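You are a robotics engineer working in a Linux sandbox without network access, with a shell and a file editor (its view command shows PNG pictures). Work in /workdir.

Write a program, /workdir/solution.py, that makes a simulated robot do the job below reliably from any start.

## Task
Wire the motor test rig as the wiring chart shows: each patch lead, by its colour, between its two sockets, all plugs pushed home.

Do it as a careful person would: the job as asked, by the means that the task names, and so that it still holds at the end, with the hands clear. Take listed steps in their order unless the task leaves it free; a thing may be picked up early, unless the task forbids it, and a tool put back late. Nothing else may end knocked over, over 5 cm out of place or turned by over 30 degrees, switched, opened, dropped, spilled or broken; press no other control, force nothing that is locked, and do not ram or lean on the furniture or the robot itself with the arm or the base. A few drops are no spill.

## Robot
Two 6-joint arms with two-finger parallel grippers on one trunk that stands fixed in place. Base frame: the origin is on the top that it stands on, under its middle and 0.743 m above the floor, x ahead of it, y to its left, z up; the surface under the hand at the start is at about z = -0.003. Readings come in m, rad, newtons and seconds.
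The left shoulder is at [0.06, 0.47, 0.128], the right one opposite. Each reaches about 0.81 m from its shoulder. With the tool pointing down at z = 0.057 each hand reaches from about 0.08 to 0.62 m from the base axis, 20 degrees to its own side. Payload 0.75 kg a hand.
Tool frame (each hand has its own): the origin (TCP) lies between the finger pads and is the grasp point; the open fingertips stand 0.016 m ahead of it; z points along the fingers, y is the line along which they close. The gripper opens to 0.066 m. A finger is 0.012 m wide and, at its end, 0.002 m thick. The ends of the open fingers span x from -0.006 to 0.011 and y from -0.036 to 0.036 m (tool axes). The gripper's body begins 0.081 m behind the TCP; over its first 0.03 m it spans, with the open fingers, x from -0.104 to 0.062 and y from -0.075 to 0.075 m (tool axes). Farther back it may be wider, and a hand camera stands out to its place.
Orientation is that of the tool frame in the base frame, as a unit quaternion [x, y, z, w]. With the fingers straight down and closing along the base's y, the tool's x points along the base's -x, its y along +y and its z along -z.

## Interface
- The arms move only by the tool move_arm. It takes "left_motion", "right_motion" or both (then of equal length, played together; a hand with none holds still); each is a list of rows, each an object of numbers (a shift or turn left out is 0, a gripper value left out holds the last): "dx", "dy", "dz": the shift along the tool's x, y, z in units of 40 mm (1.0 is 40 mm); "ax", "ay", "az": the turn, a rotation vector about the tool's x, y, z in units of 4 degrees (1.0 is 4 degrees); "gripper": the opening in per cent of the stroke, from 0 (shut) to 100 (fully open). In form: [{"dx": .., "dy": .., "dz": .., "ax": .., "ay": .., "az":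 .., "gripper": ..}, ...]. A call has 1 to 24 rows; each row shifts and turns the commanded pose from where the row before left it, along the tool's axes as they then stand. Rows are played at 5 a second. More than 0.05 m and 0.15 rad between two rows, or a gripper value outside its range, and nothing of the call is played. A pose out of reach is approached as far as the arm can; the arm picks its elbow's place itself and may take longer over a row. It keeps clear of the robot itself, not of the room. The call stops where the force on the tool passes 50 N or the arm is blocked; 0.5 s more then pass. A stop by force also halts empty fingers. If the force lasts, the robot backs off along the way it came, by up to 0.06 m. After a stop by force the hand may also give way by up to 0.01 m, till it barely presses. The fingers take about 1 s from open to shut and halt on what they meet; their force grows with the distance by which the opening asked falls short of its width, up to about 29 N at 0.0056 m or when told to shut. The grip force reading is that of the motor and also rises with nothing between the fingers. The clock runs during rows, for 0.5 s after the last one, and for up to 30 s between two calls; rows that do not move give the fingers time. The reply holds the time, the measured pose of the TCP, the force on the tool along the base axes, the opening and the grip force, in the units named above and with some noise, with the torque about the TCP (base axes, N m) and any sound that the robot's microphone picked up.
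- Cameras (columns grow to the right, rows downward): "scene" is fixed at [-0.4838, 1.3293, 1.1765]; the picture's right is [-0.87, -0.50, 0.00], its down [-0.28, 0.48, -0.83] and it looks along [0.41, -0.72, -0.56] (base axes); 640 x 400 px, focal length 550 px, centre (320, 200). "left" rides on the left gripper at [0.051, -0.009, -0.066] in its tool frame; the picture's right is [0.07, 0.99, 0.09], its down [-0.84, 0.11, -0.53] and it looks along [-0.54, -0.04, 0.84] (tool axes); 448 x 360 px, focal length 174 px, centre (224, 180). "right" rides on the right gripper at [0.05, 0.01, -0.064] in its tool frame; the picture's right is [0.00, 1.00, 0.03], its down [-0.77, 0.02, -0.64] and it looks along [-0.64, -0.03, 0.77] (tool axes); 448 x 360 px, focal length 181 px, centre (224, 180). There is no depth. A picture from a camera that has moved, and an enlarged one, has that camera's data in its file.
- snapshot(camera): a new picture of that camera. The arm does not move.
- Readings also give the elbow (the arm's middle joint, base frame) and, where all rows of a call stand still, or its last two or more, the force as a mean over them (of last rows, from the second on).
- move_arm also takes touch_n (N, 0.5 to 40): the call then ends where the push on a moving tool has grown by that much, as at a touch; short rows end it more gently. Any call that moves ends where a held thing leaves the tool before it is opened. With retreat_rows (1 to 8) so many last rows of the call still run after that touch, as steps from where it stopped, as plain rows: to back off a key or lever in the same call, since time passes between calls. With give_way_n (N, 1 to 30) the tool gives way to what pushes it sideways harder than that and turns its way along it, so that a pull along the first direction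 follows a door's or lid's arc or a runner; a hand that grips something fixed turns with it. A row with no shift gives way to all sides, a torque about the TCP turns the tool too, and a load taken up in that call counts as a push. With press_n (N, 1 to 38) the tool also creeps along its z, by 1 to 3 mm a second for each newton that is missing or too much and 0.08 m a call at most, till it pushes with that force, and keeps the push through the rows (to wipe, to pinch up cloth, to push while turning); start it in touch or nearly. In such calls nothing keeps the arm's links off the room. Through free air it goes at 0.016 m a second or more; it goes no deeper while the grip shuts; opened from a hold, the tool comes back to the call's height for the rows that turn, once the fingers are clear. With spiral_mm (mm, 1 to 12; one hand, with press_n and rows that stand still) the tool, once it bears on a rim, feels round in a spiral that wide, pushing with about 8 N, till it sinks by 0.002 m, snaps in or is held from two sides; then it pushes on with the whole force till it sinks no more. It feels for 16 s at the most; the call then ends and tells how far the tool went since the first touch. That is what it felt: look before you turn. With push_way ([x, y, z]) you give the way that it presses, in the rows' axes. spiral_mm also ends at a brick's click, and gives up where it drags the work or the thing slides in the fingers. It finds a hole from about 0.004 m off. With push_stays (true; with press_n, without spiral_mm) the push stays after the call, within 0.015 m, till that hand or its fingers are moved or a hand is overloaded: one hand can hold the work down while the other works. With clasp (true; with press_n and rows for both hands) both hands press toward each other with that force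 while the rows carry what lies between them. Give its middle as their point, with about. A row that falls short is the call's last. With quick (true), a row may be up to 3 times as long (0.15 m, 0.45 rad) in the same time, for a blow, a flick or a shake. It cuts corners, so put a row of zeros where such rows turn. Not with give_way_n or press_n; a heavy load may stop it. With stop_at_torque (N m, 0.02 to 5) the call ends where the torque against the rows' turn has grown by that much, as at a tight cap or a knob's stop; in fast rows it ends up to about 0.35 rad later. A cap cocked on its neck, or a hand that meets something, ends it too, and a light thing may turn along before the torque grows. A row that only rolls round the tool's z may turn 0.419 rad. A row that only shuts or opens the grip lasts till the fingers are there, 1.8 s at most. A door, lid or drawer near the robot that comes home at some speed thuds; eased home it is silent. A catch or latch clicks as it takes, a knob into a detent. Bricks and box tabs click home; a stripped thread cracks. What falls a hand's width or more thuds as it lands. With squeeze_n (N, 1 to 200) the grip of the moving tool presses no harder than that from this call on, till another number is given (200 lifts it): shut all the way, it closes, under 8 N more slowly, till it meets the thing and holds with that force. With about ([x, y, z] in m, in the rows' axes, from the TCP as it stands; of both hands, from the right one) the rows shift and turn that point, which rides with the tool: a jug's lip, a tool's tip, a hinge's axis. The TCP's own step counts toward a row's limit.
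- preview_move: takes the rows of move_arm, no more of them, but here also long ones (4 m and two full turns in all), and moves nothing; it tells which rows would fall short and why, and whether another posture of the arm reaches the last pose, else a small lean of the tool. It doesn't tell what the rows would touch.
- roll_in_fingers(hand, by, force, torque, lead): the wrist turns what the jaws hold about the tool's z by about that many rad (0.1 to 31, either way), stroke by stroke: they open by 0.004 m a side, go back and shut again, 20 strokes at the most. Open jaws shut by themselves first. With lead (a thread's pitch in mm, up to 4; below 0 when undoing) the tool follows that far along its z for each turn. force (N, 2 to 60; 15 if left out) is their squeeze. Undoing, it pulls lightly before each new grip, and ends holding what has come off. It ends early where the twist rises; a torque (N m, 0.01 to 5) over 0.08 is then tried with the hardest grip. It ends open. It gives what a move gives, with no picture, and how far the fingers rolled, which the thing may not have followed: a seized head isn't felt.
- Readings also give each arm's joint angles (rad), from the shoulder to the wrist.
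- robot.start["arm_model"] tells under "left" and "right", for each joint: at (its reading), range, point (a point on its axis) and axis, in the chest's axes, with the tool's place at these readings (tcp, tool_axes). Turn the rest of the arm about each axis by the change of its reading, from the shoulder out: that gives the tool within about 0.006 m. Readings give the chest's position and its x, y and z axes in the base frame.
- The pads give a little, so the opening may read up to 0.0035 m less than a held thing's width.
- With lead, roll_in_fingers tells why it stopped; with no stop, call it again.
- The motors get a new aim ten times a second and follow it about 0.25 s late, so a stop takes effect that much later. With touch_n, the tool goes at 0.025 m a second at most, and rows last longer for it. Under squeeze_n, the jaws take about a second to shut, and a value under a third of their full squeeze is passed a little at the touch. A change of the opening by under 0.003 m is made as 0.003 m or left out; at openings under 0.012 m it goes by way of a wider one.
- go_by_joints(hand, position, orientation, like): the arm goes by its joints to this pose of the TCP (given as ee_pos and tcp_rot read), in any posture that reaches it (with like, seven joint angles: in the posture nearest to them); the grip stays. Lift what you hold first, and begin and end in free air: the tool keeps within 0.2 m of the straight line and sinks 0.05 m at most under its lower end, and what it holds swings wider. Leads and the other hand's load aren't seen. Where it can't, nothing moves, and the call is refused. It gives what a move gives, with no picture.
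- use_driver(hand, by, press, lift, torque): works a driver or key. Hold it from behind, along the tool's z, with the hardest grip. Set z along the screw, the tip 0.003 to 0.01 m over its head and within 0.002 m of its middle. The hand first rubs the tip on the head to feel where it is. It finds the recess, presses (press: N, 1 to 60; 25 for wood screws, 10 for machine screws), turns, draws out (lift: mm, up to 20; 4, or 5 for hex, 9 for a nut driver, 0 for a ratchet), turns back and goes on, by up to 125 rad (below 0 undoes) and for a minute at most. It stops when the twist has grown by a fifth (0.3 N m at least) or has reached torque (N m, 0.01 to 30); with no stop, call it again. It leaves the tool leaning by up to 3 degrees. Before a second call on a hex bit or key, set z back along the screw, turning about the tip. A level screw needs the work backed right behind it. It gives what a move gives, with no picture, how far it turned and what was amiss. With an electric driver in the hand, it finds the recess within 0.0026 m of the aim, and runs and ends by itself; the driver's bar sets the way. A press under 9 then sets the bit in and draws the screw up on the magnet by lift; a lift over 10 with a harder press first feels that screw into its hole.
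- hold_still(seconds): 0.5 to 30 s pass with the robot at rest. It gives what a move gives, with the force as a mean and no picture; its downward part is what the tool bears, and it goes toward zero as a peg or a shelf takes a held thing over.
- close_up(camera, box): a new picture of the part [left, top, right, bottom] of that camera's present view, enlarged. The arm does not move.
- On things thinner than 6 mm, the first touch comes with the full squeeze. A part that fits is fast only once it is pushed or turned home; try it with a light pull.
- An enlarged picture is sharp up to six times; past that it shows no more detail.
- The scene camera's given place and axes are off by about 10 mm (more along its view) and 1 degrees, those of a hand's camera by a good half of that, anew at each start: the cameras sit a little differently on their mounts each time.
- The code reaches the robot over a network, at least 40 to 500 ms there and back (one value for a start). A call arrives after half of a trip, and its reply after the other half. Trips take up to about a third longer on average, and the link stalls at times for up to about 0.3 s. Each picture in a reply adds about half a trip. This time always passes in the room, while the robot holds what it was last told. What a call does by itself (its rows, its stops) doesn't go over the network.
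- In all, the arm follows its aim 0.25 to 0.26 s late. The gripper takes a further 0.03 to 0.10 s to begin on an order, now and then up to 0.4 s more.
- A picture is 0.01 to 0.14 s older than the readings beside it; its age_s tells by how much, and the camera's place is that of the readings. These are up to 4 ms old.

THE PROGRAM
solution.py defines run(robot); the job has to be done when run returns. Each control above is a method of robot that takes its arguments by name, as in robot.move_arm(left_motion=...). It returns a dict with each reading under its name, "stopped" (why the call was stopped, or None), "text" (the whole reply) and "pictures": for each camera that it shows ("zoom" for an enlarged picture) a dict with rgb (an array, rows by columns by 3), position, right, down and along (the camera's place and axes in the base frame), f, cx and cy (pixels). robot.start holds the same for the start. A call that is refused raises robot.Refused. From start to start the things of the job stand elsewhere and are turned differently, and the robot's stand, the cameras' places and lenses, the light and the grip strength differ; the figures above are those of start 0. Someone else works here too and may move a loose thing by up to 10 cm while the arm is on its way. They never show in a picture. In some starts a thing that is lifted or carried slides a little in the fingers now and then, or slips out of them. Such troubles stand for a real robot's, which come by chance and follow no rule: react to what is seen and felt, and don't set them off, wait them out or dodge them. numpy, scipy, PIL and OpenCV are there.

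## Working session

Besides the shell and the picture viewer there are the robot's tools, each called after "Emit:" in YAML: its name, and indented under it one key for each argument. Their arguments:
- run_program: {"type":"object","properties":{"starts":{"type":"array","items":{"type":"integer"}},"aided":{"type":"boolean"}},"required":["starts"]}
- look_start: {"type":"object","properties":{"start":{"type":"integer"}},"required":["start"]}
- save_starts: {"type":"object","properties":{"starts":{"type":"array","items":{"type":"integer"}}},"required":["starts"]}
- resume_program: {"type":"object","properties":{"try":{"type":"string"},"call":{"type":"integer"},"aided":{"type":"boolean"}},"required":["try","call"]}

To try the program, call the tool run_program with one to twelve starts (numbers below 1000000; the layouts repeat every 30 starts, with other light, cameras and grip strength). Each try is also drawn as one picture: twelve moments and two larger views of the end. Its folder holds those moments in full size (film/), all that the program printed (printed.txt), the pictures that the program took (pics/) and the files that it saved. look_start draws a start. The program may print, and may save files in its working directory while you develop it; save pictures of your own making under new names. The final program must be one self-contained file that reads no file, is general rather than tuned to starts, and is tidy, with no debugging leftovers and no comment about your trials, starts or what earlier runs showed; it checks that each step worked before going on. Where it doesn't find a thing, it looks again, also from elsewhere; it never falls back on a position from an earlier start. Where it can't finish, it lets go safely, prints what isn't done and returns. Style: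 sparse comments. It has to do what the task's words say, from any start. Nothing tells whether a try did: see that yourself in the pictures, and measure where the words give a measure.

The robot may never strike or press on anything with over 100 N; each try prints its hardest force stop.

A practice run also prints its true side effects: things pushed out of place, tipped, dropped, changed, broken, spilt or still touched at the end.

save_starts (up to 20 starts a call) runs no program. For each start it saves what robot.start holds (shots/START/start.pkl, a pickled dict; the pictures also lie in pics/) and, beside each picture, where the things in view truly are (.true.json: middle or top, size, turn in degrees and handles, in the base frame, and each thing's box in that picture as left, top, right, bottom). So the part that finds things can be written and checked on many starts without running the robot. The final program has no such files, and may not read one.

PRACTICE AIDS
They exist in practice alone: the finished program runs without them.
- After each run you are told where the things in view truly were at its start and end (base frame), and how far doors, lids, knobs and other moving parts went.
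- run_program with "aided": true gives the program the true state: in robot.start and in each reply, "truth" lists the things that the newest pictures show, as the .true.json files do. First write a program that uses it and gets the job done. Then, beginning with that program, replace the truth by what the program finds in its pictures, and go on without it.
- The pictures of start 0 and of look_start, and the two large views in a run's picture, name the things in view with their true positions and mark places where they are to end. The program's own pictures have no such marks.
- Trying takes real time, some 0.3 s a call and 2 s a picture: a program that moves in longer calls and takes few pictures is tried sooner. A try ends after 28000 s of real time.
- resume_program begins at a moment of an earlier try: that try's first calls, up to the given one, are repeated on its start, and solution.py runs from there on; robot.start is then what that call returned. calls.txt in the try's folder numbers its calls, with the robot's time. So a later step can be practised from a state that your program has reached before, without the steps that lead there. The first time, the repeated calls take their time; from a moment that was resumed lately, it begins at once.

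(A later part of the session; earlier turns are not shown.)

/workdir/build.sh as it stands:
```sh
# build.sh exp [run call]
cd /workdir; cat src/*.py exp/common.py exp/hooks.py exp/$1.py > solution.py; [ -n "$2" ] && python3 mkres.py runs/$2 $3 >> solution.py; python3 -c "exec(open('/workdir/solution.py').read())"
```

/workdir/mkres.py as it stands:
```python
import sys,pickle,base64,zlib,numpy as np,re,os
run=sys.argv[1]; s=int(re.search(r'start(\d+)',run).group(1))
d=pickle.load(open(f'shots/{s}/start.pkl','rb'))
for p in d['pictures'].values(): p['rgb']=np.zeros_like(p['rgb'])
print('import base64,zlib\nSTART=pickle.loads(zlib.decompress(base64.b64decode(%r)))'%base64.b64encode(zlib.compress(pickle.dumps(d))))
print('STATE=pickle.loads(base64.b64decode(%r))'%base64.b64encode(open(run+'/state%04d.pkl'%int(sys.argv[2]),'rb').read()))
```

```bash
cd /workdir && sed -n 1,260p src/g_job.py
```

```text
# One hand takes a plug across, near its face; the other takes it over from behind and plugs it in.
FRONT_GRIP, REAR_GRIP, NECK_GRIP, REAR_ANGLE = -0.004, -0.0135, -0.035, rad(18)
PLUGGING_REACH = 0.6
FINGERTIPS = np.array([0.0035, 0, 0.016])
PUSH, FIRM_PUSH = np.array([[5, 10, 14, 17, 20, 23, 26, 28, 28], [10, 16, 22, 26, 29, 32, 34, 35, 35]])


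class Job(Bench):
    def __init__(self, robot):
        super().__init__(robot)
        self.home, self.snapped, self.mended = set(), set(), [0] * len(SOCKETS)

    def plugger(self, k, giver=None):
        """The arm that is to fill socket k; not `giver`, if that can be."""
        able = [arm for arm in self.arms if arm is not giver and norm(flat(self.socket(k) - arm.shoulder)) < PLUGGING_REACH]
        return min(able or self.arms, key=lambda arm: norm(self.socket(k) - arm.shoulder))

    def pickers(self, k):
        return [arm for arm in self.arms if self.plugger(k, arm) is not arm]

    def free_spot(self, k, wanted, lifted=None):
        """A clear place on the table, a lead's length from socket k, for the plug that is to go into socket `wanted`."""
        spots = self.rng.uniform((0.03, -0.35, self.rig.table), (0.45, 0.28, self.rig.table), (4000, 3))
        span, reach = norm(spots - self.socket(k)), np.min([norm(flat(spots - arm.shoulder)) for arm in self.pickers(wanted)], 0)
        excess = [(span - 0.19) / 0.05, (0.19 - span) / 0.12, (reach - 0.5) / 0.035, (0.16 - norm(spots)) / 0.05, np.abs(spots[:, 1]) / 0.35,
                  (0.11 - self.rig.beside(spots)) / 0.04]
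        excess += [(0.38 - norm(flat(spots - arm.shoulder))) / 0.02 for arm in self.arms]
        excess += [(0.07 - rod_distance(spots, plug.at(PIN), plug.at(-0.08))) / 0.04 for plug in self.loose if plug.colour != lifted]
        return spots[(np.maximum(excess, 0) ** 2).sum(0).argmin()]

    def plan_pick(self, arm, plug, along, slants):
        """Cost and kind of the best grasp at one place of a loose plug."""
        room, n = self.room, 1500
        side, tilt, slant = self.rng.choice((-1, 1), n), self.rng.normal(0, 0.4, n), rad(self.rng.uniform(*slants, n))
        across = times(side, apply(rot(times(tilt, plug.way)), unit(np.cross(UP, plug.way))))
        opening, raised = plug.width(along) + 0.005, max(-plug.way[2], 0)
        depth = np.minimum(0.005 + max((PIN - along) * raised - 0.0045, 0) - opening / 2 * np.abs(across[:, 2]), 0.005)
        p, R = plug.grasp(across, -side * slant, along, depth)
        q = arm.joints(p + 0.003 * UP, R)
        leeway = np.min([arm.leeway(q), arm.leeway(arm.joints(p + 0.05 * UP, R)), arm.leeway(arm.joints(p - 0.035 * R[..., 2], R))], 0)
        spare = room.clearance(arm, q, opening, alone=True)
        crowd = sum(rod_distance(plug.at(along), other.face, other.at(-BARREL)) < 0.018 for other in self.loose if other is not plug)
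        cost = (2 * (1 - raised) * np.abs(tilt) + np.abs(slant - rad(100)) + 0.1 * np.abs(q[:, 5]) + 3 * np.maximum(0.2 - leeway, 0) - 0.15 * side
                + 0.6 * crowd + 0.3 * room.snags(arm, q)[1].sum(-1) + 500 * np.maximum(0.002 - spare, 0) + 60 * raised * np.maximum(0.008 - spare, 0)
                + barred(np.min([leeway, depth, spare + 0.001], 0)))
        k = cost.argmin()
        return cost[k], (across[k], -side[k] * slant[k], along, depth[k])

    def choose(self, plugs, k):
        """The arm, plug and grasp to pick with, and whether the plug can go on to socket k from that grasp."""
        for handy, arms, alongs, slants in ((True, self.pickers(k), [FRONT_GRIP], (72, 125)), (False, self.arms, (-0.022, -0.006, 0.01), (35, 135))):
            options = [(*self.plan_pick(arm, plug, along, slants), arm, plug) for plug in plugs for along in alongs for arm in arms]
            cost, grasp, arm, plug = min(options, key=lambda option: option[0] - 2 * option[3].score + self.rng.uniform(0, 0.3))
            if np.isfinite(cost):
                return arm, plug, grasp, handy
        raise Trouble("the plug lies where it can't be grasped")

    def take_hold(self, arm, plug, along):
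        arm.grip(0, squeeze_n=200)
        widths = plug.width(along + np.array([-0.002, 0.004]))
        if not widths.min() - 0.003 < arm.width < widths.max() + 0.0005:
            raise Trouble(f"the {arm.side} hand missed the plug")
        held = plug.seen_from(arm.p, arm.R)
        arm.held = Plug(plug.colour, held.face * (1, 0, 1), held.way * (1, 0, 1), plug.scale)

    def let_go(self, arm, rise=0.0):
        arm.held, arm.far_end, arm.tied = None, None, False
        arm.grip(0.024)
        if rise:
            arm.withdraw(rise * UP)
        arm.withdraw(-0.045 * arm.R[:, 2])

    def approach(self, arm, plug, grasp):
        """Takes the open hand close to the plug, corrects the plug's pose from there, and tells whether the grasp still suits it."""
        p, R = plug.grasp(*grasp)
        self.room.park(self.room.other(arm))
        self.room.travel(arm, arm.joints(p - times(np.array([0.07, 0.05, 0.03]), R[:, 2]), R), np.arange(3), 0.03)
        arm.line(p - 0.03 * R[:, 2], R)
        seen = fit_loose(arm.look(plug.surroundings(0.022)), plug)
        floor = self.rig.p[2] if seen.at(PIN)[2] > self.rig.p[2] - 0.003 else self.rig.table
        sunk = floor + BARREL_R * plug.scale - 0.0005 - seen.at(MIDDLE)[2]
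        if seen.score < SEEN or sunk > 0.004:
            self.duds.append(plug.at(MIDDLE))
            raise Trouble("the plug isn't where it was")
        plug.face, plug.way = seen.face + UP * max(sunk, 0), seen.way
        p1, R1 = plug.grasp(*grasp)
        q = arm.joints(p1 + 0.003 * UP, R1)
        return (norm(p1 - p) < 0.012 and norm(rotvec(R.T @ R1)) < 0.25 and arm.leeway(q) > -0.05
                and self.room.clearance(arm, q, plug.width(grasp[2]) + 0.005) > -0.003)

    def pick(self, plugs, k):
        for _ in range(4):
            arm, plug, grasp, handy = self.choose(plugs, k)
            if self.approach(arm, plug, grasp):
                break
            arm.withdraw(-0.04 * arm.R[:, 2])
        else:
            raise Trouble("the plug isn't seen clearly")
        p, R = plug.grasp(*grasp)
        arm.line(p - 0.014 * R[:, 2], R, opening=plug.width(grasp[2]) + 0.006)
        arm.settle(p - 0.014 * R[:, 2], R, within=0.0012, height=0.002, tries=6)
        arm.line(p + 0.001 * UP, R, step=0.004)
        arm.settle(p, R, within=0.0012, tries=5)
        self.take_hold(arm, plug, grasp[2])
        arm.withdraw(0.05 * UP)
        return arm, handy

    def trail(self, arm, k, wanted):
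        """Lifts the lead till it hangs free, and lays its other plug down in a clear place, with its tail toward socket k."""
        rig, colour = self.rig, arm.held.colour
        spot, length = self.free_spot(k, wanted, colour), (LEAD + TAIL + PIN) * rig.scale
        high = UP * (rig.p[2] + length + 0.07)
        self.room.carry(arm, flat(0.8 * arm.p + 0.2 * spot) + high)
        self.room.carry(arm, flat(spot) + high)
        self.loose = [plug for plug in self.loose if plug.colour != colour]
        self.expect(colour, spot)
        self.room.carry(arm, spot + UP * (length - 0.02))
        self.room.carry(arm, spot + UP * (length - 0.12) + 0.04 * unit(flat(self.socket(k) - spot)))
        arm.far_end = spot

    def lay_down(self, arm, spot):
        n = 3000
        turn, lean, roll = self.rng.uniform((-np.pi, 0, -np.pi), (np.pi, 0.7, np.pi), (n, 3)).T
        R = tool_axes(turn, lean) @ rot_z(roll)
        plug, shift = arm.held.moved(0, R), flat(self.rng.normal(0, 0.02, (n, 3)))
        lowest = np.min([plug.at(PIN)[:, 2] - PIN_R, plug.at(-TAIL)[:, 2] - BARREL_R, plug.face[:, 2] - BARREL_R], 0)
        q = arm.joints(spot + shift - flat(plug.face) + times(0.004 - lowest, UP), R)
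        cost = 10 * norm(shift) + np.abs(plug.way[:, 2]) + np.abs(R[:, 2, 1]) + 0.1 * norm(q - arm.q) + barred(arm.leeway(q))
        best = np.argsort(cost)[:400]
        q, cost = q[best], cost[best] + 0.5 * self.room.snags(arm, q[best])[1].sum(-1)
        self.room.travel(arm, q, cost + barred(self.room.freedom(arm, q, 0.024).min(0)))
        self.expect(plug.colour, spot + flat(arm.plug.at(MIDDLE) - spot))
        self.let_go(arm)

    def plan_pass(self, giver, taker, near):
        """Postures of both arms in which the taker reaches the plug from behind, past its lead; with their cost."""
        room, far_end, n = self.room, giver.far_end, 30000
        place = near + self.rng.uniform((-0.12, -0.14, -0.05), (0.12, 0.14, 0.08), (n, 3))
        turn, lean, roll = self.rng.uniform((-1.3, 0.2, -np.pi), (1.3, 1.4, np.pi), (n, 3)).T
        R = tool_axes(heading(place - giver.shoulder) + turn, lean) @ rot_z(roll)
        p = place - apply(R, giver.held.face)
        p2, R2 = giver.held.moved(p, R).grasp(self.rng.normal(size=(n, 3)), REAR_ANGLE, self.rear_grip(giver), 0)
        k = np.flatnonzero((giver.leeway(inverse(giver.shoulder, p, R)) > 0.03) & (taker.leeway(inverse(taker.shoulder, p2, R2)) > 0.03))[:2500]
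        plug, p2, R2 = giver.held.moved(p[k], R[k]), p2[k], R2[k]
        q, q2 = giver.joints(p[k], R[k]), taker.joints(p2, R2)
        gap = arm_gap(*[(centres[:, radii > 0.01], radii[radii > 0.01])
                        for centres, radii in (arm_balls(giver, q, 0.024), arm_balls(taker, q2, 0.026))])
        leeway = np.min([giver.leeway(q), taker.leeway(q2), taker.leeway(taker.joints(p2 - 0.06 * R2[..., 2], R2))], 0)
        spare = np.min([room.clearance(giver, q, 0.024, True), room.clearance(taker, q2, 0.026, True), room.distance(plug.at(PIN)) - 0.01], 0)
        slack = TETHER * plug.scale - norm(plug.at(-TAIL) - far_end)
        droop = (0.6 * unit(far_end - plug.at(-TAIL)) - UP)[:, None] @ R2 @ rot_y(REAR_ANGLE)
        sight = unit(p2 + apply(R2, taker.mount[0] - 0.03 * UP) - plug.at(MIDDLE))
        cost = (2 * norm(place[k] - near) + np.maximum(-dot(sight, R[k, :, 2]), 0.3)
                - 20 * np.minimum(gap, 0.015) - 2 * np.minimum(leeway, 0.2) - 10 * np.minimum(spare, 0.03)
                + np.abs(droop[:, 0, 1]) - 0.5 * np.minimum(np.abs(droop[:, 0, 0]), 0.6) - 8 * np.minimum(slack, 0.02)
                + 0.4 * (room.snags(giver, q)[1] + room.snags(taker, q2)[1]).sum(-1)
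                + 0.05 * (np.abs(q) + np.abs(q2))[:, [3, 5]].sum(1) + barred(np.min([gap, leeway, spare], 0)))
        return q, R2[..., 1], cost + barred(slack * giver.tied)

    def rear_grip(self, giver):
        """Where along the plug the taker's fingertips stay clear of the giver's."""
        edges = np.array([[-0.002, 0, 0.016], [0.0085, 0, 0.016], [-0.006, 0, 0.005], [0.011, 0, 0.005]])
        along = min(((edges - giver.held.face) @ giver.held.way).min() / giver.held.scale - 0.002, REAR_GRIP)
        if along < -0.021:
            raise Trouble("too little of the plug is free for the other hand")
        return along

    def meet(self, giver, taker, near):
        """Lines the taker's open fingers up behind the plug, and gives the pose in which they grasp it."""
        self.measure(giver, [giver.look(giver.plug.surroundings())])
        postures, across, cost = self.plan_pass(giver, taker, near)
        across = across[self.room.travel(giver, postures, cost)]
        view = giver.look(giver.plug.surroundings())
        self.measure(giver, [view])
        p, R = giver.plug.grasp(across, REAR_ANGLE, REAR_GRIP, 0)
        self.room.travel(taker, taker.joints(p - times(np.array([0.06, 0.045, 0.08, 0.035]), R[:, 2]), R), np.arange(4), 0.034)
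        for _ in range(3):
            behind = p - 0.03 * R[:, 2]
            taker.line(behind, R, step=0.012)
            self.measure(giver, [taker.look(giver.plug.surroundings(0.016)), view], 0.002)
            p, R = giver.plug.grasp(across, REAR_ANGLE, self.rear_grip(giver), 0)
            if self.room.clearance(taker, taker.joints(p - 0.01 * R[:, 2], R), 0.026) < -0.015:
                raise Trouble("the hands are in each other's way")
            if norm(p - 0.03 * R[:, 2] - behind) < 0.009:
                return p, R
        raise Trouble("the plug to be taken over isn't seen clearly")

    def hand_over(self, giver, taker, k):
        near = (self.socket(k) + giver.far_end) * (0.5, 0.25, 0) + UP * (self.rig.p[2] + 0.11)
        for last in (False, False, True):
            try:
                p, R = self.meet(giver, taker, near)
                taker.line(p - 0.003 * R[:, 2], R, step=0.008, opening=0.026)
                taker.settle(p, R, tries=8)
                self.take_hold(taker, giver.plug, REAR_GRIP)
                break
            except Trouble:
                if last or giver.width < 0.008:
                    raise
                self.retire(taker)
        taker.far_end, taker.tied = giver.far_end, giver.tied
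        self.let_go(giver)
        self.measure(taker, [arm.look(taker.plug.surroundings()) for arm in (taker, giver)])

    def come_over(self, arm, held, face, opening=None):
        """Takes the hand to above where `held` would stand upright with its face at `face`, and gives that pose."""
        R = rot_z(np.linspace(-np.pi, np.pi, 72)) @ swing(held.way, -UP)
        p = face - apply(R, held.face)
        q = arm.joints(p, R)
        cost = (0.15 * np.abs(q[:, 5]) - np.minimum(arm.leeway(q), 0.4) + barred(arm.leeway(arm.joints(p + 0.04 * UP, R)) + 0.1)
                - 100 * np.minimum(self.room.clearance(arm, q, 0.022, alone=True), 0.001))
        lifts = np.array([[0.08], [0.06], [0.04]])
        above = np.vstack([arm.joints(p + lift * UP, R) for lift in lifts])
        cost = (cost - 5 * lifts).ravel() + barred(self.room.freedom(arm, above, 0.022).min(0))
        k = self.room.travel(arm, above, cost, opening) % len(p)
        return p[k], R[k]

    def hover(self, arm, k):
        """Holds the plug just over socket k, with the other hand's camera on it; gives the hand's axes."""
        other = self.room.other(arm)
        self.room.park(other)
        p, R = self.come_over(arm, arm.held, self.socket(k))
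        if not self.check_rig(arm, k):
            self.room.park(other)
            p, R = self.come_over(arm, arm.held, self.socket(k))
        arm.line(p + UP * (PIN * self.rig.scale + 0.008), R, step=0.012)
        self.watch(other, k)
        return R

    def sight_plug(self, arm, k):
        """Measures the plug over socket k in both hands' pictures, and gives these."""
        other = self.room.other(arm)
        for turn in (0.6, -0.6, None):
            try:
                views = self.socket_views([arm, other], k)
                self.measure(arm, views)
                return views
            except Trouble:
                if turn is None or arm.width < 0.008:
                    raise
                self.watch(other, k, turn)

    def dip(self, arm, R, k, tip):
        """Lowers the pin gently at `tip`, and tells whether it sank into socket k."""
        inward = 0.0006 * unit(flat(arm.shoulder - tip))
        arm.line(arm.p + inward + UP * (tip[2] - 0.005 - arm.plug.at(PIN)[2]), step=0.002)
        if arm.plug.at(PIN)[2] < tip[2] - 0.002:
            return True
        self.rock(arm, R, k, [4], tip)
        return arm.plug.at(PIN)[2] < tip[2] - 0.004

    def sweep(self, arm, p, R, way, length):
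        """Draws the plug from over a cable, then shoves that along `way` with the pin, which at p is on the socket."""
        for sense, far, lift in ((-way, 0.03, 0.003), (way, length, 0.001)):
            steps = times(np.arange(0, far, 0.002), level(heading(sense) + np.linspace(-0.8, 0.8, 5))[:, None])
            spare = self.room.freedom(arm, arm.joints(p + steps.reshape(-1, 3) + 0.006 * UP, R), arm.width).min(0)
            steps = steps[np.minimum.accumulate(spare.reshape(5, -1), 1) > min(spare[0], 0.004) - 0.001]
            arm.settle(p + lift * UP, R, arm.held.at(PIN), 0.002, 0.0007, 4)
```

```bash
cd /workdir && sed -n 260,500p src/g_job.py; cat exp/common.py exp/hooks.py exp/f2.py; cat sum.sh
```

```text
            arm.settle(p + lift * UP, R, arm.held.at(PIN), 0.002, 0.0007, 4)
            arm.line(p + lift * UP + steps[(steps @ sense).argmax()], R, step=0.004)
            arm.line(p + 0.003 * UP, R, step=0.006)

    def enter(self, arm, k, wary):
        """Sets the pin of the held plug into the mouth of socket k, with no cable left under the plug."""
        R, sweeps = self.hover(arm, k), 0
        self.snapped.discard(k)
        for look in range(12):
            views = self.sight_plug(arm, k)
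            if abs(np.arctan2(arm.held.way[0], arm.held.way[2]) - REAR_ANGLE) > rad(20):
                raise Trouble("the plug has turned in the fingers")
            R, tip = swing(R @ arm.held.way, -UP) @ R, arm.held.at(PIN)
            p, strays = self.socket(k) - R @ tip, flat(self.strays(views, arm.plug, k))
            if sweeps < 4 and (norm(strays) < 0.008).sum() > 12:
                way = np.cross(UP, np.linalg.eigh(np.cov(strays.T))[1][:, 2])
                self.sweep(arm, p, R, way * np.copysign(1, way @ strays.mean(0)), 0.03 + 0.004 * sweeps)
                sweeps += 1
                continue
            if wary and look == 0:
                for way in level(self.rng.uniform(0, 2) + np.array([0, 2.1, 4.2])):
                    self.sweep(arm, p, R, way, 0.03)
            p = p + 0.0003 * max(look - sweeps - 2, 0) * level(2.4 * look)
            arm.settle(p + 0.0025 * UP, R, tip, 0.0007 if look else 0.0015, 0.0015)
            if look:
                if self.dip(arm, R, k, p + R @ tip):
                    return R
                arm.line(p + 0.005 * UP, R, step=0.004)
        raise Trouble("the pin didn't find its socket")

    def rock(self, arm, R, k, forces, mouth):
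        """Works the held plug into socket k, or out of it, by growing forces; tells whether it was heard to go."""
        X, tip, heard = self.socket(k), arm.held.at(PIN), []
        out, t = unit(flat(X - arm.shoulder)), np.arange(1, 9) * np.pi / 4
        sound = "snap" if forces[0] > 0 else "pop"
        for j, force in enumerate(forces):
            rocked = rot((0.012 + 0.002 * j) * (times(np.sin(t), out) + times(np.sin(2 * t), np.cross(UP, out)))) @ R
            q = arm.joints(flat(mouth) + UP * arm.plug.at(PIN) - rocked @ tip + times(0.0015 * np.sin(3 * t), out), rocked)
            arm.play(arm.ahead(q, np.sign(force) * np.eye(6)[1]) - force * arm.levers(tip)[2] / STIFFNESS)
            heard.append(sound in arm.reply["text"])
            height = arm.plug.face[2] - X[2]
            if (any(heard[:-1]) or height < -0.003) if force > 0 else (heard[-1] or height > 0.014):
                break
        arm.play([arm.ahead(arm.joints(flat(mouth) + UP * arm.plug.at(PIN) - R @ tip, R), 0)])
        return any(heard) or sound in arm.reply["text"]

    def push_home(self, arm, R, k, forces):
        other = self.room.other(arm)
        self.room.filled.add(k)
        if self.rock(arm, R, k, forces, arm.plug.at(PIN)):
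            self.snapped.add(k)
        self.let_go(arm, 0.02)
        if k in self.snapped and self.is_home(self.upright(self.socket_views([arm, other], k), k)):
            self.home.add(k)
        self.room.park(arm)
        self.check_rig(other, k)

    def plug_in(self, k, mate):
        """One attempt at bringing a plug into socket k; `mate` is the socket of the lead's other end."""
        colour, anchor = self.wiring[k], self.socket(mate) + UP * TAIL if mate in self.room.filled else None
        giver, handy = self.pick(self.find(colour, anchor), k)
        giver.far_end, giver.tied = anchor, anchor is not None
        if not giver.tied:
            self.trail(giver, k, mate if handy else k)
        if not handy:
            return self.lay_down(giver, self.free_spot(mate if giver.tied else k, k))
        taker = self.room.other(giver)
        self.hand_over(giver, taker, k)
        R = self.enter(taker, k, False)
        if taker.tied:
            self.loose = [plug for plug in self.loose if plug.colour != colour]
        self.push_home(taker, R, k, PUSH)

    def regrip(self, k, height, along):
        """Takes hold of the plug that stands in socket k with its face at that height."""
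        arm = self.plugger(k, self.right if SOCKETS[k, 1] > 0 else self.left)
        plug = Plug(self.wiring[k], flat(self.socket(k)) + UP * height, -UP, self.rig.scale)
        self.room.park(self.room.other(arm))
        held = plug.seen_from(*plug.grasp((0, 1, 0), REAR_ANGLE, along, 0))
        p, R = self.come_over(arm, held, plug.face, 0.024)
        arm.line(p + 0.003 * UP, R, step=0.01)
        arm.settle(p, R)
        try:
            self.take_hold(arm, plug, along)
        finally:
            if arm.width < 0.0015:
                self.room.filled.discard(k)
        return arm, R

    def reseat(self, k, height):
        """Takes a plug that stands proud by its neck, and pushes on its shoulder."""
        arm, R = self.regrip(k, height, NECK_GRIP)
        self.watch(self.room.other(arm), k)
        self.push_home(arm, R, k, FIRM_PUSH)

    def hold_down(self, arm, k):
        """Presses the rig down with the shut fingers, at a place from which a pull at socket k doesn't tip it."""
        rig, room, n = self.rig, self.room, 15000
        spots = self.rng.uniform((-0.088, -0.128, 0), (0.088, 0.128, 0), (n, 3))
        turn, lean, roll = self.rng.uniform((-1, 0.2, -np.pi), (1, 0.9, np.pi), (n, 3)).T
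        R = tool_axes(heading(rig.world(spots) - arm.shoulder) + turn, lean) @ rot_z(roll)
        p = rig.world(spots) - apply(R, FINGERTIPS)
        q, before = arm.joints(p + 0.006 * UP, R), arm.joints(p - 0.05 * R[..., 2], R)
        tipping = box_distance(3 * spots - 2 * SOCKETS[k], (0.08, 0.12, 1))
        cost = (10 * np.maximum(tipping, 0) + 0.5 * lean + 0.3 * room.snags(arm, q)[1].sum(-1)
                + barred(np.minimum(arm.leeway(q), arm.leeway(before)) - 0.08) + barred(room.clearance(arm, q, 0) - 0.001))
        j = room.travel(arm, before, cost, 0)
        arm.line(p[j], R[j], step=0.006)
        arm.play(arm.ahead(arm.q, np.eye(6)[1]) - times((7, 14, 21, 28), arm.levers(FINGERTIPS)[2] / STIFFNESS))

    def unplug(self, k, height):
        arm, R = self.regrip(k, height, REAR_GRIP)
        other, seated = self.room.other(arm), arm.p
        self.home.discard(k)
        with suppress(Trouble):
            self.hold_down(other, k)
        popped = self.rock(arm, R, k, -PUSH, arm.plug.at(PIN))
        if popped or arm.p[2] > seated[2] + 0.01:
            arm.line(seated + 0.03 * UP, R, step=0.01)
            popped |= "pop" in arm.reply["text"]
        other.withdraw(-0.06 * other.R[:, 2])
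        with suppress(Trouble):
            self.watch(other, k)
            self.sight_plug(arm, k)
            popped |= arm.plug.at(PIN)[2] > self.rig.p[2]
        if not popped:
            arm.line(seated, R, step=0.004)
            raise Trouble("the plug didn't come out")
        self.room.filled.discard(k)
        return arm

    def replug(self, k, height):
        """Pulls a plug out, sweeps away what may have been under it, and puts it in anew."""
        arm = self.unplug(k, height)
        self.push_home(arm, self.enter(arm, k, True), k, PUSH)

    def fetch_end(self, k, mate):
        """Takes the plug out of socket k for a while, to lay the lead's loose end in a better place."""
        arm = self.unplug(k, self.rig.p[2])
        self.room.park(self.room.other(arm))
        self.trail(arm, k, mate)
        self.push_home(arm, self.enter(arm, k, False), k, PUSH)

    def inspect(self, k):
        plug = self.standing(k, k in self.home)
        self.home.discard(k)
        # Only a plain gap counts against a plug that has snapped in and has been pushed again.
        gap = plug is not None and plug.score > PLAIN and plug.face[2] > self.rig.p[2] + PROUD + 0.0003
        if self.is_home(plug) or (k in self.snapped and self.mended[k] % 2 and not gap):
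            self.home.add(k)
        return plug

    def mend(self, k):
        plug = self.inspect(k)
        if k not in self.home:
            self.mended[k] += 1
            remedy = self.reseat if self.mended[k] % 2 else self.replug
            remedy(k, plug.face[2] if plug else self.rig.p[2] + 0.002)

    def put_away(self, arm, k, mate):
        if arm.width < 0.0015:
            self.expect(arm.held.colour, flat(arm.p) + UP * self.rig.table)
        elif all(norm(flat(arm.plug.face - self.socket(j))) > 0.008 for j in self.room.filled):
            arm.withdraw(0.03 * UP)
            self.lay_down(arm, self.free_spot(mate if mate in self.room.filled else k, k))

    def retire(self, arm):
        """Opens the hand where it is, and takes it out of the way."""
        with suppress(Trouble):
            if arm.width < 0.04:
                self.let_go(arm)
        try:
            self.room.park(arm)
        except Trouble:
            arm.withdraw(0.06 * UP)
            self.room.park(arm)

    def clear_hands(self, k=None, mate=None):
        for arm in sorted(self.arms, key=lambda arm: arm.held is not None):
            with suppress(Trouble):
                if arm.held and k is not None:
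                    self.put_away(arm, k, mate)
            with suppress(Trouble):
                self.retire(arm)

    def regroup(self, k=None, mate=None):
        self.clear_hands(k, mate)
        with suppress(Trouble):
            self.follow_rig(self.nearest(self.rig.p)[0])

    def order(self):
        """Pairs of sockets; leads that pass over other sockets come last, and a socket near the rig's edge comes first."""
        leads = [[k for k in range(12) if self.wiring[k] == colour] for colour in COLOURS]
        leads.sort(key=lambda lead: np.exp(-rod_distance(SOCKETS, *SOCKETS[lead]) / 0.015).sum())
        inland = np.minimum(SOCKETS[:, 0] + 0.1, 0.14 - np.abs(SOCKETS[:, 1]))
        leads = [sorted(lead, key=lambda k: inland[k] + 0.01 * norm(self.socket(k))) for lead in leads]
        return [pair for a, b in leads for pair in ((a, b), (b, a))]

    def connect(self, k, mate):
        failed, self.duds = 0, []
        for _ in range(9):
            if k in self.home:
                return
            try:
                if k in self.room.filled:
                    self.mend(k)
                elif failed >= 4 and mate in self.home:
                    failed = 0
                    self.fetch_end(mate, k)
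                else:
                    failed += 1
                    self.plug_in(k, mate)
            except Trouble as trouble:
                print(f"{self.wiring[k]} lead: {trouble}")
                self.regroup(k, mate)

    def wire(self):
        for _ in range(3):
            for k, mate in self.order():
                self.connect(k, mate)
            self.regroup()
            for k in sorted(self.room.filled, key=lambda k: SOCKETS[k, 1]):
                with suppress(Trouble):
                    self.inspect(k)
            if len(self.home) == len(SOCKETS):
                return


def run(robot):
    job = Job(robot)
    try:
        job.prepare()
        job.wire()
    except Trouble as trouble:
        print(f"Stopped: {trouble}")
    job.clear_hands()
    unfinished = [colour for colour in COLOURS if sum(job.wiring[k] == colour for k in job.home) < 2]
    print(f"Not done: the {', '.join(unfinished)} lead." if unfinished else "All leads are plugged in as the chart shows.")
import pickle, time, traceback, functools
np.set_printoptions(precision=3, suppress=True, linewidth=200)
class Spy:
    def __init__(self, robot): self.r = robot; self.start = robot.start; self.Refused = robot.Refused; self.n = 0; self.last = robot.start
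    def __getattr__(self, name):
        def f(**kw):
            self.n += 1; self.last = r = getattr(self.r, name)(**kw)
            extra = [l for l in r.get('text', '').split('\n') if l and not l.startswith(('left', 'right', 'chest', 'time'))]
            if name in ('move_arm', 'go_by_joints') and (r['stopped'] or any('heard' in l for l in extra)): log('   !', r['stopped'], [l for l in extra if 'heard' in l])
            if 'time_s' in r: self.t = r['time_s']
            return r
        return f
SPY = [None]
def log(*a): print('[%d %.0fs]' % (SPY[0].n, SPY[0].__dict__.get('t', 0)), *a)
def run(robot):
    SPY[0] = Spy(robot)
    try: main(SPY[0])
    except Exception: log(traceback.format_exc())
    finally: print('\n' * 2500)
NPIC = [0]
def draw(view, plugs, name=None):
    im = view.rgb[..., ::-1].copy()
    for plug in plugs:
        sight = unit(plug.face - view.p); side = unit(np.cross(plug.way, sight)); rim = np.cross(plug.way, side); rim *= np.sign(rim @ np.cross(sight, side))
        X = plug.face + plug.scale * OUTLINE[:, :3] @ np.stack([plug.way, side, rim])
        for x, h in zip(view.project(X), hidden(view, X + 0.0005 * np.sign(OUTLINE[:, 1:2]) * side)):
            if np.abs(x).max() < 5000: cv2.circle(im, tuple(int(k) for k in np.round(x * 4)), 4, (255, 255, 0) if h else (255, 0, 255), -1, shift=2)
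    if name: NPIC[0] += 1; cv2.imwrite('d%04d_%d_%s.jpg' % (SPY[0].n, NPIC[0] % 10, name), im, [1, 88])
    return im
def D(p): return {k: v for k, v in p.__dict__.items() if k != 'view'}
def show(h): return 'face %s beta %.1f wy %.3f score %.2f' % ((h.face * 1000).round(1), np.degrees(np.arctan2(h.way[0], h.way[2])), h.way[1], h.score)
def world(p): return '%s %s %s %.2f' % (p.colour, p.at(-.0115), p.way.round(2), p.score)
def after(owner, name, hook):
    f = getattr(owner, name) if owner else globals()[name]
    def g(*a, **kw):
        r = f(*a, **kw)
        try: hook(r, *a, **kw)
        except Exception as e: log('HOOKFAIL', name, repr(e))
        return r
    setattr(owner, name, g) if owner else globals().__setitem__(name, g)
def before(owner, name, hook):
    f = getattr(owner, name)
    def g(*a, **kw):
        try: hook(*a, **kw)
        except Exception as e: log('HOOKFAIL', name, repr(e))
        return f(*a, **kw)
    setattr(owner, name, g)
def scene(tag):
    r = SPY[0].close_up(camera='scene', box=[170, 90, 450, 265])['pictures']['zoom']; cv2.imwrite('d%04d_%s.jpg' % (SPY[0].n, tag), np.asarray(r['rgb'], np.uint8)[..., ::-1])
def dump(views, tag, **more):
    pickle.dump(dict(views=[{k: getattr(v, k) for k in ('R', 'p', 'f', 'c', 'size', 'hands')} | dict(jpg=cv2.imencode('.jpg', v.rgb, [1, 96])[1]) for v in views], **more), open('v%04d_%s.pkl' % (SPY[0].n, tag), 'wb'))
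def save_state(job):
    rig = job.rig
    st = dict(e=[a.errors for a in job.arms], rig=(rig.p, rig.yaw, rig.scale), panel=cv2.imencode('.jpg', rig.panel.rgb, [1, 85])[1], room=dict(filled=job.room.filled, chart=job.room.chart),
              job={k: v for k, v in job.__dict__.items() if k in ('wiring', 'home')}, loose=[D(p) for p in job.loose], n=SPY[0].n)
    pickle.dump(st, open('state%04d.pkl' % SPY[0].n, 'wb'))
def restore(robot):
    robot.start = START; robot.n = STATE['n']; job = Job(robot); r = robot.hold_still(seconds=0.5); rig = job.rig
    for a, e in zip(job.arms, STATE['e']): a.errors = e; a.read(r); a.renew_aim()
    rig.p, rig.yaw, rig.scale = STATE['rig']; job.room.__dict__.update(STATE['room']); job.__dict__.update(STATE['job']); job.loose = [Plug(*[d[k] for k in ('colour', 'face', 'way', 'scale', 'score')]) for d in STATE['loose']]
    rig.panel = Panel.__new__(Panel); rig.panel.sheet = Sheet(np.zeros(3), np.eye(3), (0.115, 0.155), 0.0005); rig.panel.rgb = cv2.imdecode(STATE['panel'], 1); rig.panel.spots = print_spots()
    return job
def begin(robot):
    if 'STATE' in globals(): return restore(robot)
    job = Job(robot); job.prepare(); log('prepared', job.rig.p, job.rig.yaw, job.rig.scale); return job
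import sys
def _fit(r, views, guess, *a, **kw):
    who = sys._getframe(2).f_code.co_name
    if who == 'measure': arm = sys._getframe(2).f_locals['arm']; who = sys._getframe(3).f_code.co_name; log('  held', who, arm.side, show(r.seen_from(arm.p, arm.R)))
    elif who == 'pick': log('  fit', who, world(r), 'moved', (1000 * (r.face - guess.face)).round(1))
    dump(views, who, guess=D(guess), fit=D(r), ranges=a, kw=kw)
after(None, 'fit_plug', _fit)
after(Bench, 'offset', lambda r, self, view, k: norm(r) > 0.002 and log('  reg', view.arm.side, (1000 * r).round(1)))
after(None, 'fit_loose', lambda r, view, plug: (log('  fit pick', world(r), 'moved', (1000 * (r.face - plug.face)).round(1)), dump([view, plug.view], 'pick', guess=D(plug), fit=D(r))))
after(Bench, 'follow_rig', lambda r, self, arm: log(' rig', self.rig.p, round(self.rig.yaw, 3)))
after(Job, 'hold_down', lambda r, self, arm, k: (log(' holding', self.rig.local(arm.p + arm.R @ FINGERTIPS), SOCKETS[k], arm.force), scene('hold')))
LAST = [None]
after(Arm, 'look', lambda r, *a: LAST.__setitem__(0, r))
after(Bench, 'survey', lambda r, self, spot, colours: (log(' survey', spot, [world(p) for p in r]), draw(LAST[0], r, 'survey'), dump([LAST[0]], 'survey', spot=spot)))
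before(Job, 'plug_in', lambda self, k, mate: (log('PLUG_IN', k, self.wiring[k]), save_state(self)))
before(Job, 'approach', lambda self, arm, plug, g: log(' pick', arm.side, world(plug), 'tilt %.0f beta %.0f along %.4f' % (np.degrees(np.arcsin(g[0][2])), np.degrees(g[1]), g[2])))
after(Arm, 'grip', lambda r, arm, opening, **kw: opening == 0 and log('  shut', arm.side, arm.width, arm.squeeze))
after(Job, 'trail', lambda r, self, arm, k, w: log(' trailed', arm.far_end, arm.plug.way))
after(Job, 'lay_down', lambda r, self, arm, spot: log(' laid', spot))
after(Job, 'plan_pass', lambda r, self, A, *a: log(' pass options', np.isfinite(r[2]).sum(), 'cost %.2f' % r[2].min(initial=9), len(r[2]) and world(A.held.moved(*A.pose(r[0][r[2].argmin()])))))
after(Job, 'rock', lambda r, self, arm, R, k, forces, m: len(forces) > 1 and log(' pushed', r, (1000 * (arm.plug.face - self.socket(k))).round(1)))
after(Arm, 'settle', lambda r, arm, p, R, *a, **kw: r or log('  unsettled', (1000 * (arm.p - p)).round(1)))
def _dip(f):
    def g(self, arm, R, k, tip):
        X = self.socket(k); n = SPY[0].n; A = rot_z(heading(X - arm.shoulder)); a = 1000 * (arm.plug.at(PIN) - X) @ A; r = f(self, arm, R, k, tip); log('  dip', a.round(1), (1000 * (arm.plug.at(PIN) - X) @ A).round(1), r, SPY[0].n - n); return r
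    return g
Job.dip = _dip(Job.dip)
before(Job, 'reseat', lambda self, k, h: (log('RESEAT', k), save_state(self)))
before(Job, 'replug', lambda self, k, h: (log('REPLUG', k), save_state(self)))
before(Job, 'fetch_end', lambda self, k, m: (log('REPLUG fetch', k), save_state(self)))
before(Job, 'sweep', lambda self, arm, p, R, way, far: log(' SWEEP', way))
after(Bench, 'strays', lambda r, *a: len(r) > 8 and log('  strays', len(r), (norm(flat(r)) < 0.008).sum(), (1000 * r.mean(0)).round()))
after(Bench, 'upright', lambda r, self, views, k: log('  upright', k, len(views), r and 'h %.1f' % (1000 * (r.face[2] - self.rig.p[2])), r and round(r.score, 2)))
NT = [0]
def _trouble(self, *a):
    NT[0] += 1; log('TROUBLE', str(a[0])[:130], [f.name for f in traceback.extract_stack()[:-1] if f.name != 'g'][-4:]); scene('trouble')
    if NT[0] > 24 or SPY[0].t > 3600: raise SystemError('too many troubles')
Trouble.__init__ = _trouble
def main(robot):
    job = begin(robot); log(job.order()); job.wire(); job.clear_hands(); log('HOME', len(job.home), job.home); save_state(job); scene('end')
    draw(job.room.view(job.right, patch(job.rig.p, (0.12, 0.17, 0))), [], 'final'); job.clear_hands()
for d in /workdir/runs/$1*; do echo; echo "== ${d##*/}"; grep -E 'PLUG_IN|RESEAT|REPLUG|SWEEP|TROUBLE|HOME|Error|pushed False|thud' $d/printed.txt | sed "s/'//g" | awk '{n=substr($1,2)} /PLUG_IN/{printf "%s:%s%s ", n, substr($5,1,3), $4; next} /SWEEP/{printf "sw "; next} /RESEAT|REPLUG/{printf "%s:%s%s ", n, $3, $4; next} /pushed/{printf "nosnap "; next} /TROUBLE/{$1="";$2="";$3=""; sub(/\[[a-z_]*, [a-z_]*, /,"["); printf "\n %s:%s ", n, substr($0,3,110); next} {printf "\n%s", substr($0,1,40)}'; done
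```

```bash
cd /workdir && (HK=1 timeout 550 ./py fake.py "range(4,6)" > tmp/f1.txt 2>&1 & HK=1 RE=1 timeout 550 ./py fake.py "range(2,4)" > tmp/f2.txt 2>&1; wait); grep -E 'trial|HOOK|TROUB|Error' tmp/f1.txt tmp/f2.txt | cut -c1-200 | head -40; cat fake.py | head -70
```

```text
tmp/f1.txt:trial 4 rig [ 0.324 -0.003  0.04 ] home 12 {'pick': 13} sim 1079 calls 489 cpu 28
tmp/f1.txt:trial 5 rig [ 0.364 -0.068  0.042] home 12 {'pick': 13} sim 1029 calls 480 cpu 23
tmp/f2.txt:trial 2 rig [ 0.295 -0.026  0.035] home 12 {'pick': 0} sim 1063 calls 510 cpu 46
tmp/f2.txt:trial 3 rig [ 0.287 -0.028  0.041] home 11 {'pick': 0} sim 1044 calls 496 cpu 47
"""Kinematic stand-in: checks the planning on a layout without the simulator."""
from dev import *
import dev
G=vars(dev)
class Fake:
    Refused=RuntimeError
    def __init__(s,n):
        s.start=FakeRobot(n%20).start; s.r=dict(s.start); s.arms={k:Arm(s,k) for k in ('left','right')}; s.aim={k:a.raw for k,a in s.arms.items()}; s.t=0; s.n=0; s.worst=1; s.job=None
    def put(s,k):
        a=s.arms[k]; q=inverse(a.shoulder,*s.aim[k]); L=a.load(q); q=q+SAG*L; st=STICK+LOADED_STICK*abs(L); a.q=np.clip(a.q,q-st,q+st)
        s.r[k+'_joint angles']=np.insert(a.q*a.signs,2,0); s.r[k+'_ee_pos']=forward(a.shoulder,a.q)[0]
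    def rep(s): s.n+=1; return dict(s.r,stopped=None,text='snap pop',time_s=s.t)
    def go_by_joints(s,hand,position,orientation,like): s.aim[hand]=np.array(position),Rotation.from_quat(orientation).as_matrix(); s.put(hand); return s.rep()
    def move_arm(s,**kw):
        for k in s.arms:
            for r in kw.get(k+'_motion',[]):
                p,R=s.aim[k]; s.aim[k]=p+R@[r['dx'],r['dy'],r['dz']]*.04,R@rot(rad(4*np.array([r['ax'],r['ay'],r['az']]))); s.t+=.2; s.put(k)
                if 'gripper' in r: s.r[k+'_width']=max(r['gripper']*STROKE/100,s.width)
        s.t+=.8; return s.rep()
    def snapshot(s,camera): return dict(pictures=s.start['pictures'])
    def close_up(s,camera,box): return dict(pictures=dict(zoom=s.start['pictures'][camera]))
def trial(n,verbose=False):
    rb=Fake(n); SPY[0]=Spy(rb); job=Job(SPY[0]); rig=job.rig; rng=np.random.default_rng(n); U=rng.uniform
    rig.scale=s=U(.93,1.09); rig.p=np.array([U(.255,.39),U(-.14,0),.045*s+U(-.01,.005)]); rig.yaw=rad(U(-12,12)); rb.width=.012*s
    job.wiring='yellow green red yellow blue black green white red black white blue'.split()
    job.room.chart=(rig.world((U(.2,.28),U(.03,.13),.07)),rot_z(rig.yaw/2)@CHART_LEAN,1.0)
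    W=[]
    def lying(c,X,a): w=level(np.float64(a)); return Plug(c,flat(X)+UP*(rig.table+BARREL_R*s)+.0115*w,w,s,.6)
    def ok(p): return job.room.distance(p.at(np.linspace(-TAIL,PIN,8))+UP*.01).min()>.0065
    for c,x0,x1,y0,y1 in (('white',.3,.51,.11,.25),('blue',.18,.42,.13,.25),('yellow',.03,.33,-.04,.24),('green',.35,.5,-.37,-.19),('red',.23,.46,-.33,-.2),('black',.02,.31,-.3,-.12)):
        while sum(p.colour==c for p in W)<2:
            p=lying(c,np.array([U(x0,x1),U(y0,y1),0]),-np.sign(y1)*np.pi/2+rng.normal(0,.55))
            if ok(p): W.append(p)
    job.loose=list(W); count=dict(pick=0)
    def plugs_in(view,colour,centre):
        out=[p for p in W if p.colour==colour and np.abs(p.face-centre).max()<.09]
        for p in out: p.view=view
        return out
    job.plugs_in=plugs_in; job.offset=lambda v,k:np.zeros(3); job.follow_rig=lambda arm:job.room.face(arm,patch(rig.p,(0.13,0.18,0)),UP,0.2)
    G["fit_loose"]=lambda v,p:p.__dict__.pop("real",None) or Plug(p.colour,p.face,p.way,p.scale,.7)
    G['fit_plug']=lambda views,g,*a,**k:Plug(g.colour,g.face-(UP*.002*(U()<.97) if k else 0),g.way,g.scale,.7); job.strays=lambda *a:rng.normal(0,.004,(40*(U()<.15),3))
    def wrap_(name,post=None,pre=None):
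        f=getattr(job,name)
        def g(*a):
            pre and pre(*a); r=f(*a); post and post(*a); return r
        setattr(job,name,g)
    def picked(arm,plug,g): count['pick']+=1; verbose and print(' pick',arm.side,world(plug),np.degrees(g[1]).round(),np.degrees(np.arcsin(g[0][2])).round(),g[2])
    def trailed(arm,k,wanted):
        spot=arm.far_end; verbose and print(' spot',k,spot,'rig %.3f span %.3f'%(box_distance(flat(rig.local(spot)),(.1,.14,1)),norm(spot-job.socket(k))))
        if U()<.3 and abs(rig.local(spot)[1])<.16:
            a=rig.yaw+np.pi+U(-.5,.5); tail=rig.world((-.103,np.clip(rig.local(spot)[1]*.6+.4*SOCKETS[k,1],-.13,.13),-.005)); w=unit(level(np.float64(a))-.8*UP); real=Plug(arm.held.colour,tail+w*TAIL*s,w,s,.7)
            p=lying(arm.held.colour,real.at(-.0115),a); p.real=real; return W.append(p)
        while True:
            p=lying(arm.held.colour,spot+rng.normal(0,.025,3),U(-4,4))
            if ok(p): return W.append(p)
    wrap_('approach',picked); wrap_('take_hold',lambda arm,plug,along:plug in W and W.remove(plug)); wrap_('hold_down',lambda arm,k:print('    hold',k,rig.local(arm.p+arm.R@FINGERTIPS)-SOCKETS[k]),lambda arm,k:print('    try hold',k)); wrap_('trail',trailed); wrap_('take_hold',pre=lambda arm,plug,along:setattr(rb,'width',plug.width(along)-.001))
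    wrap_('let_go',pre=lambda arm,rise=0:not rise and arm.held and not job.room.other(arm).held and W.append(lying(arm.held.colour,arm.plug.at(-.0115),heading(arm.plug.way))))
    wrap_('clear_hands',pre=lambda *a:a and print('    in',a,[f.name for f in traceback.extract_tb(sys.exc_info()[2]) if f.name!='g'][2:]))
    t=time.time(); [job.room.park(a) for a in job.arms]
    if os.environ.get('RE'):
        for k,m in job.order():
            job.room.filled.add(k)
            try: (job.replug(k,rig.p[2]) if m in job.room.filled else job.fetch_end(k,m))
            except Trouble as e: print('   T',k,e,[(a.q,a.p) for a in job.arms if a.held],traceback.extract_tb(sys.exc_info()[2])[-3].line); job.regroup(k,m); job.room.filled.add(k)
    else: job.wire()
    print('trial',n,'rig',rig.p,'home',len(job.home),count,'sim %.0f calls %d cpu %.0f'%(rb.t,rb.n,time.time()-t),flush=True)
if __name__=='__main__':
    if os.environ.get('HK'): exec(open('/workdir/exp/hooks.py').read(),G); G.update(dump=lambda *a,**k:0,draw=lambda *a:0,scene=lambda *a:0,save_state=lambda *a:0)
    for n in eval(sys.argv[1]): trial(n,len(sys.argv)>2)
```

```bash
cd /workdir && mkdir -p old/src6 && cp src/*.py old/src6/ && sh build.sh f2 && echo built
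```

```text
built
```

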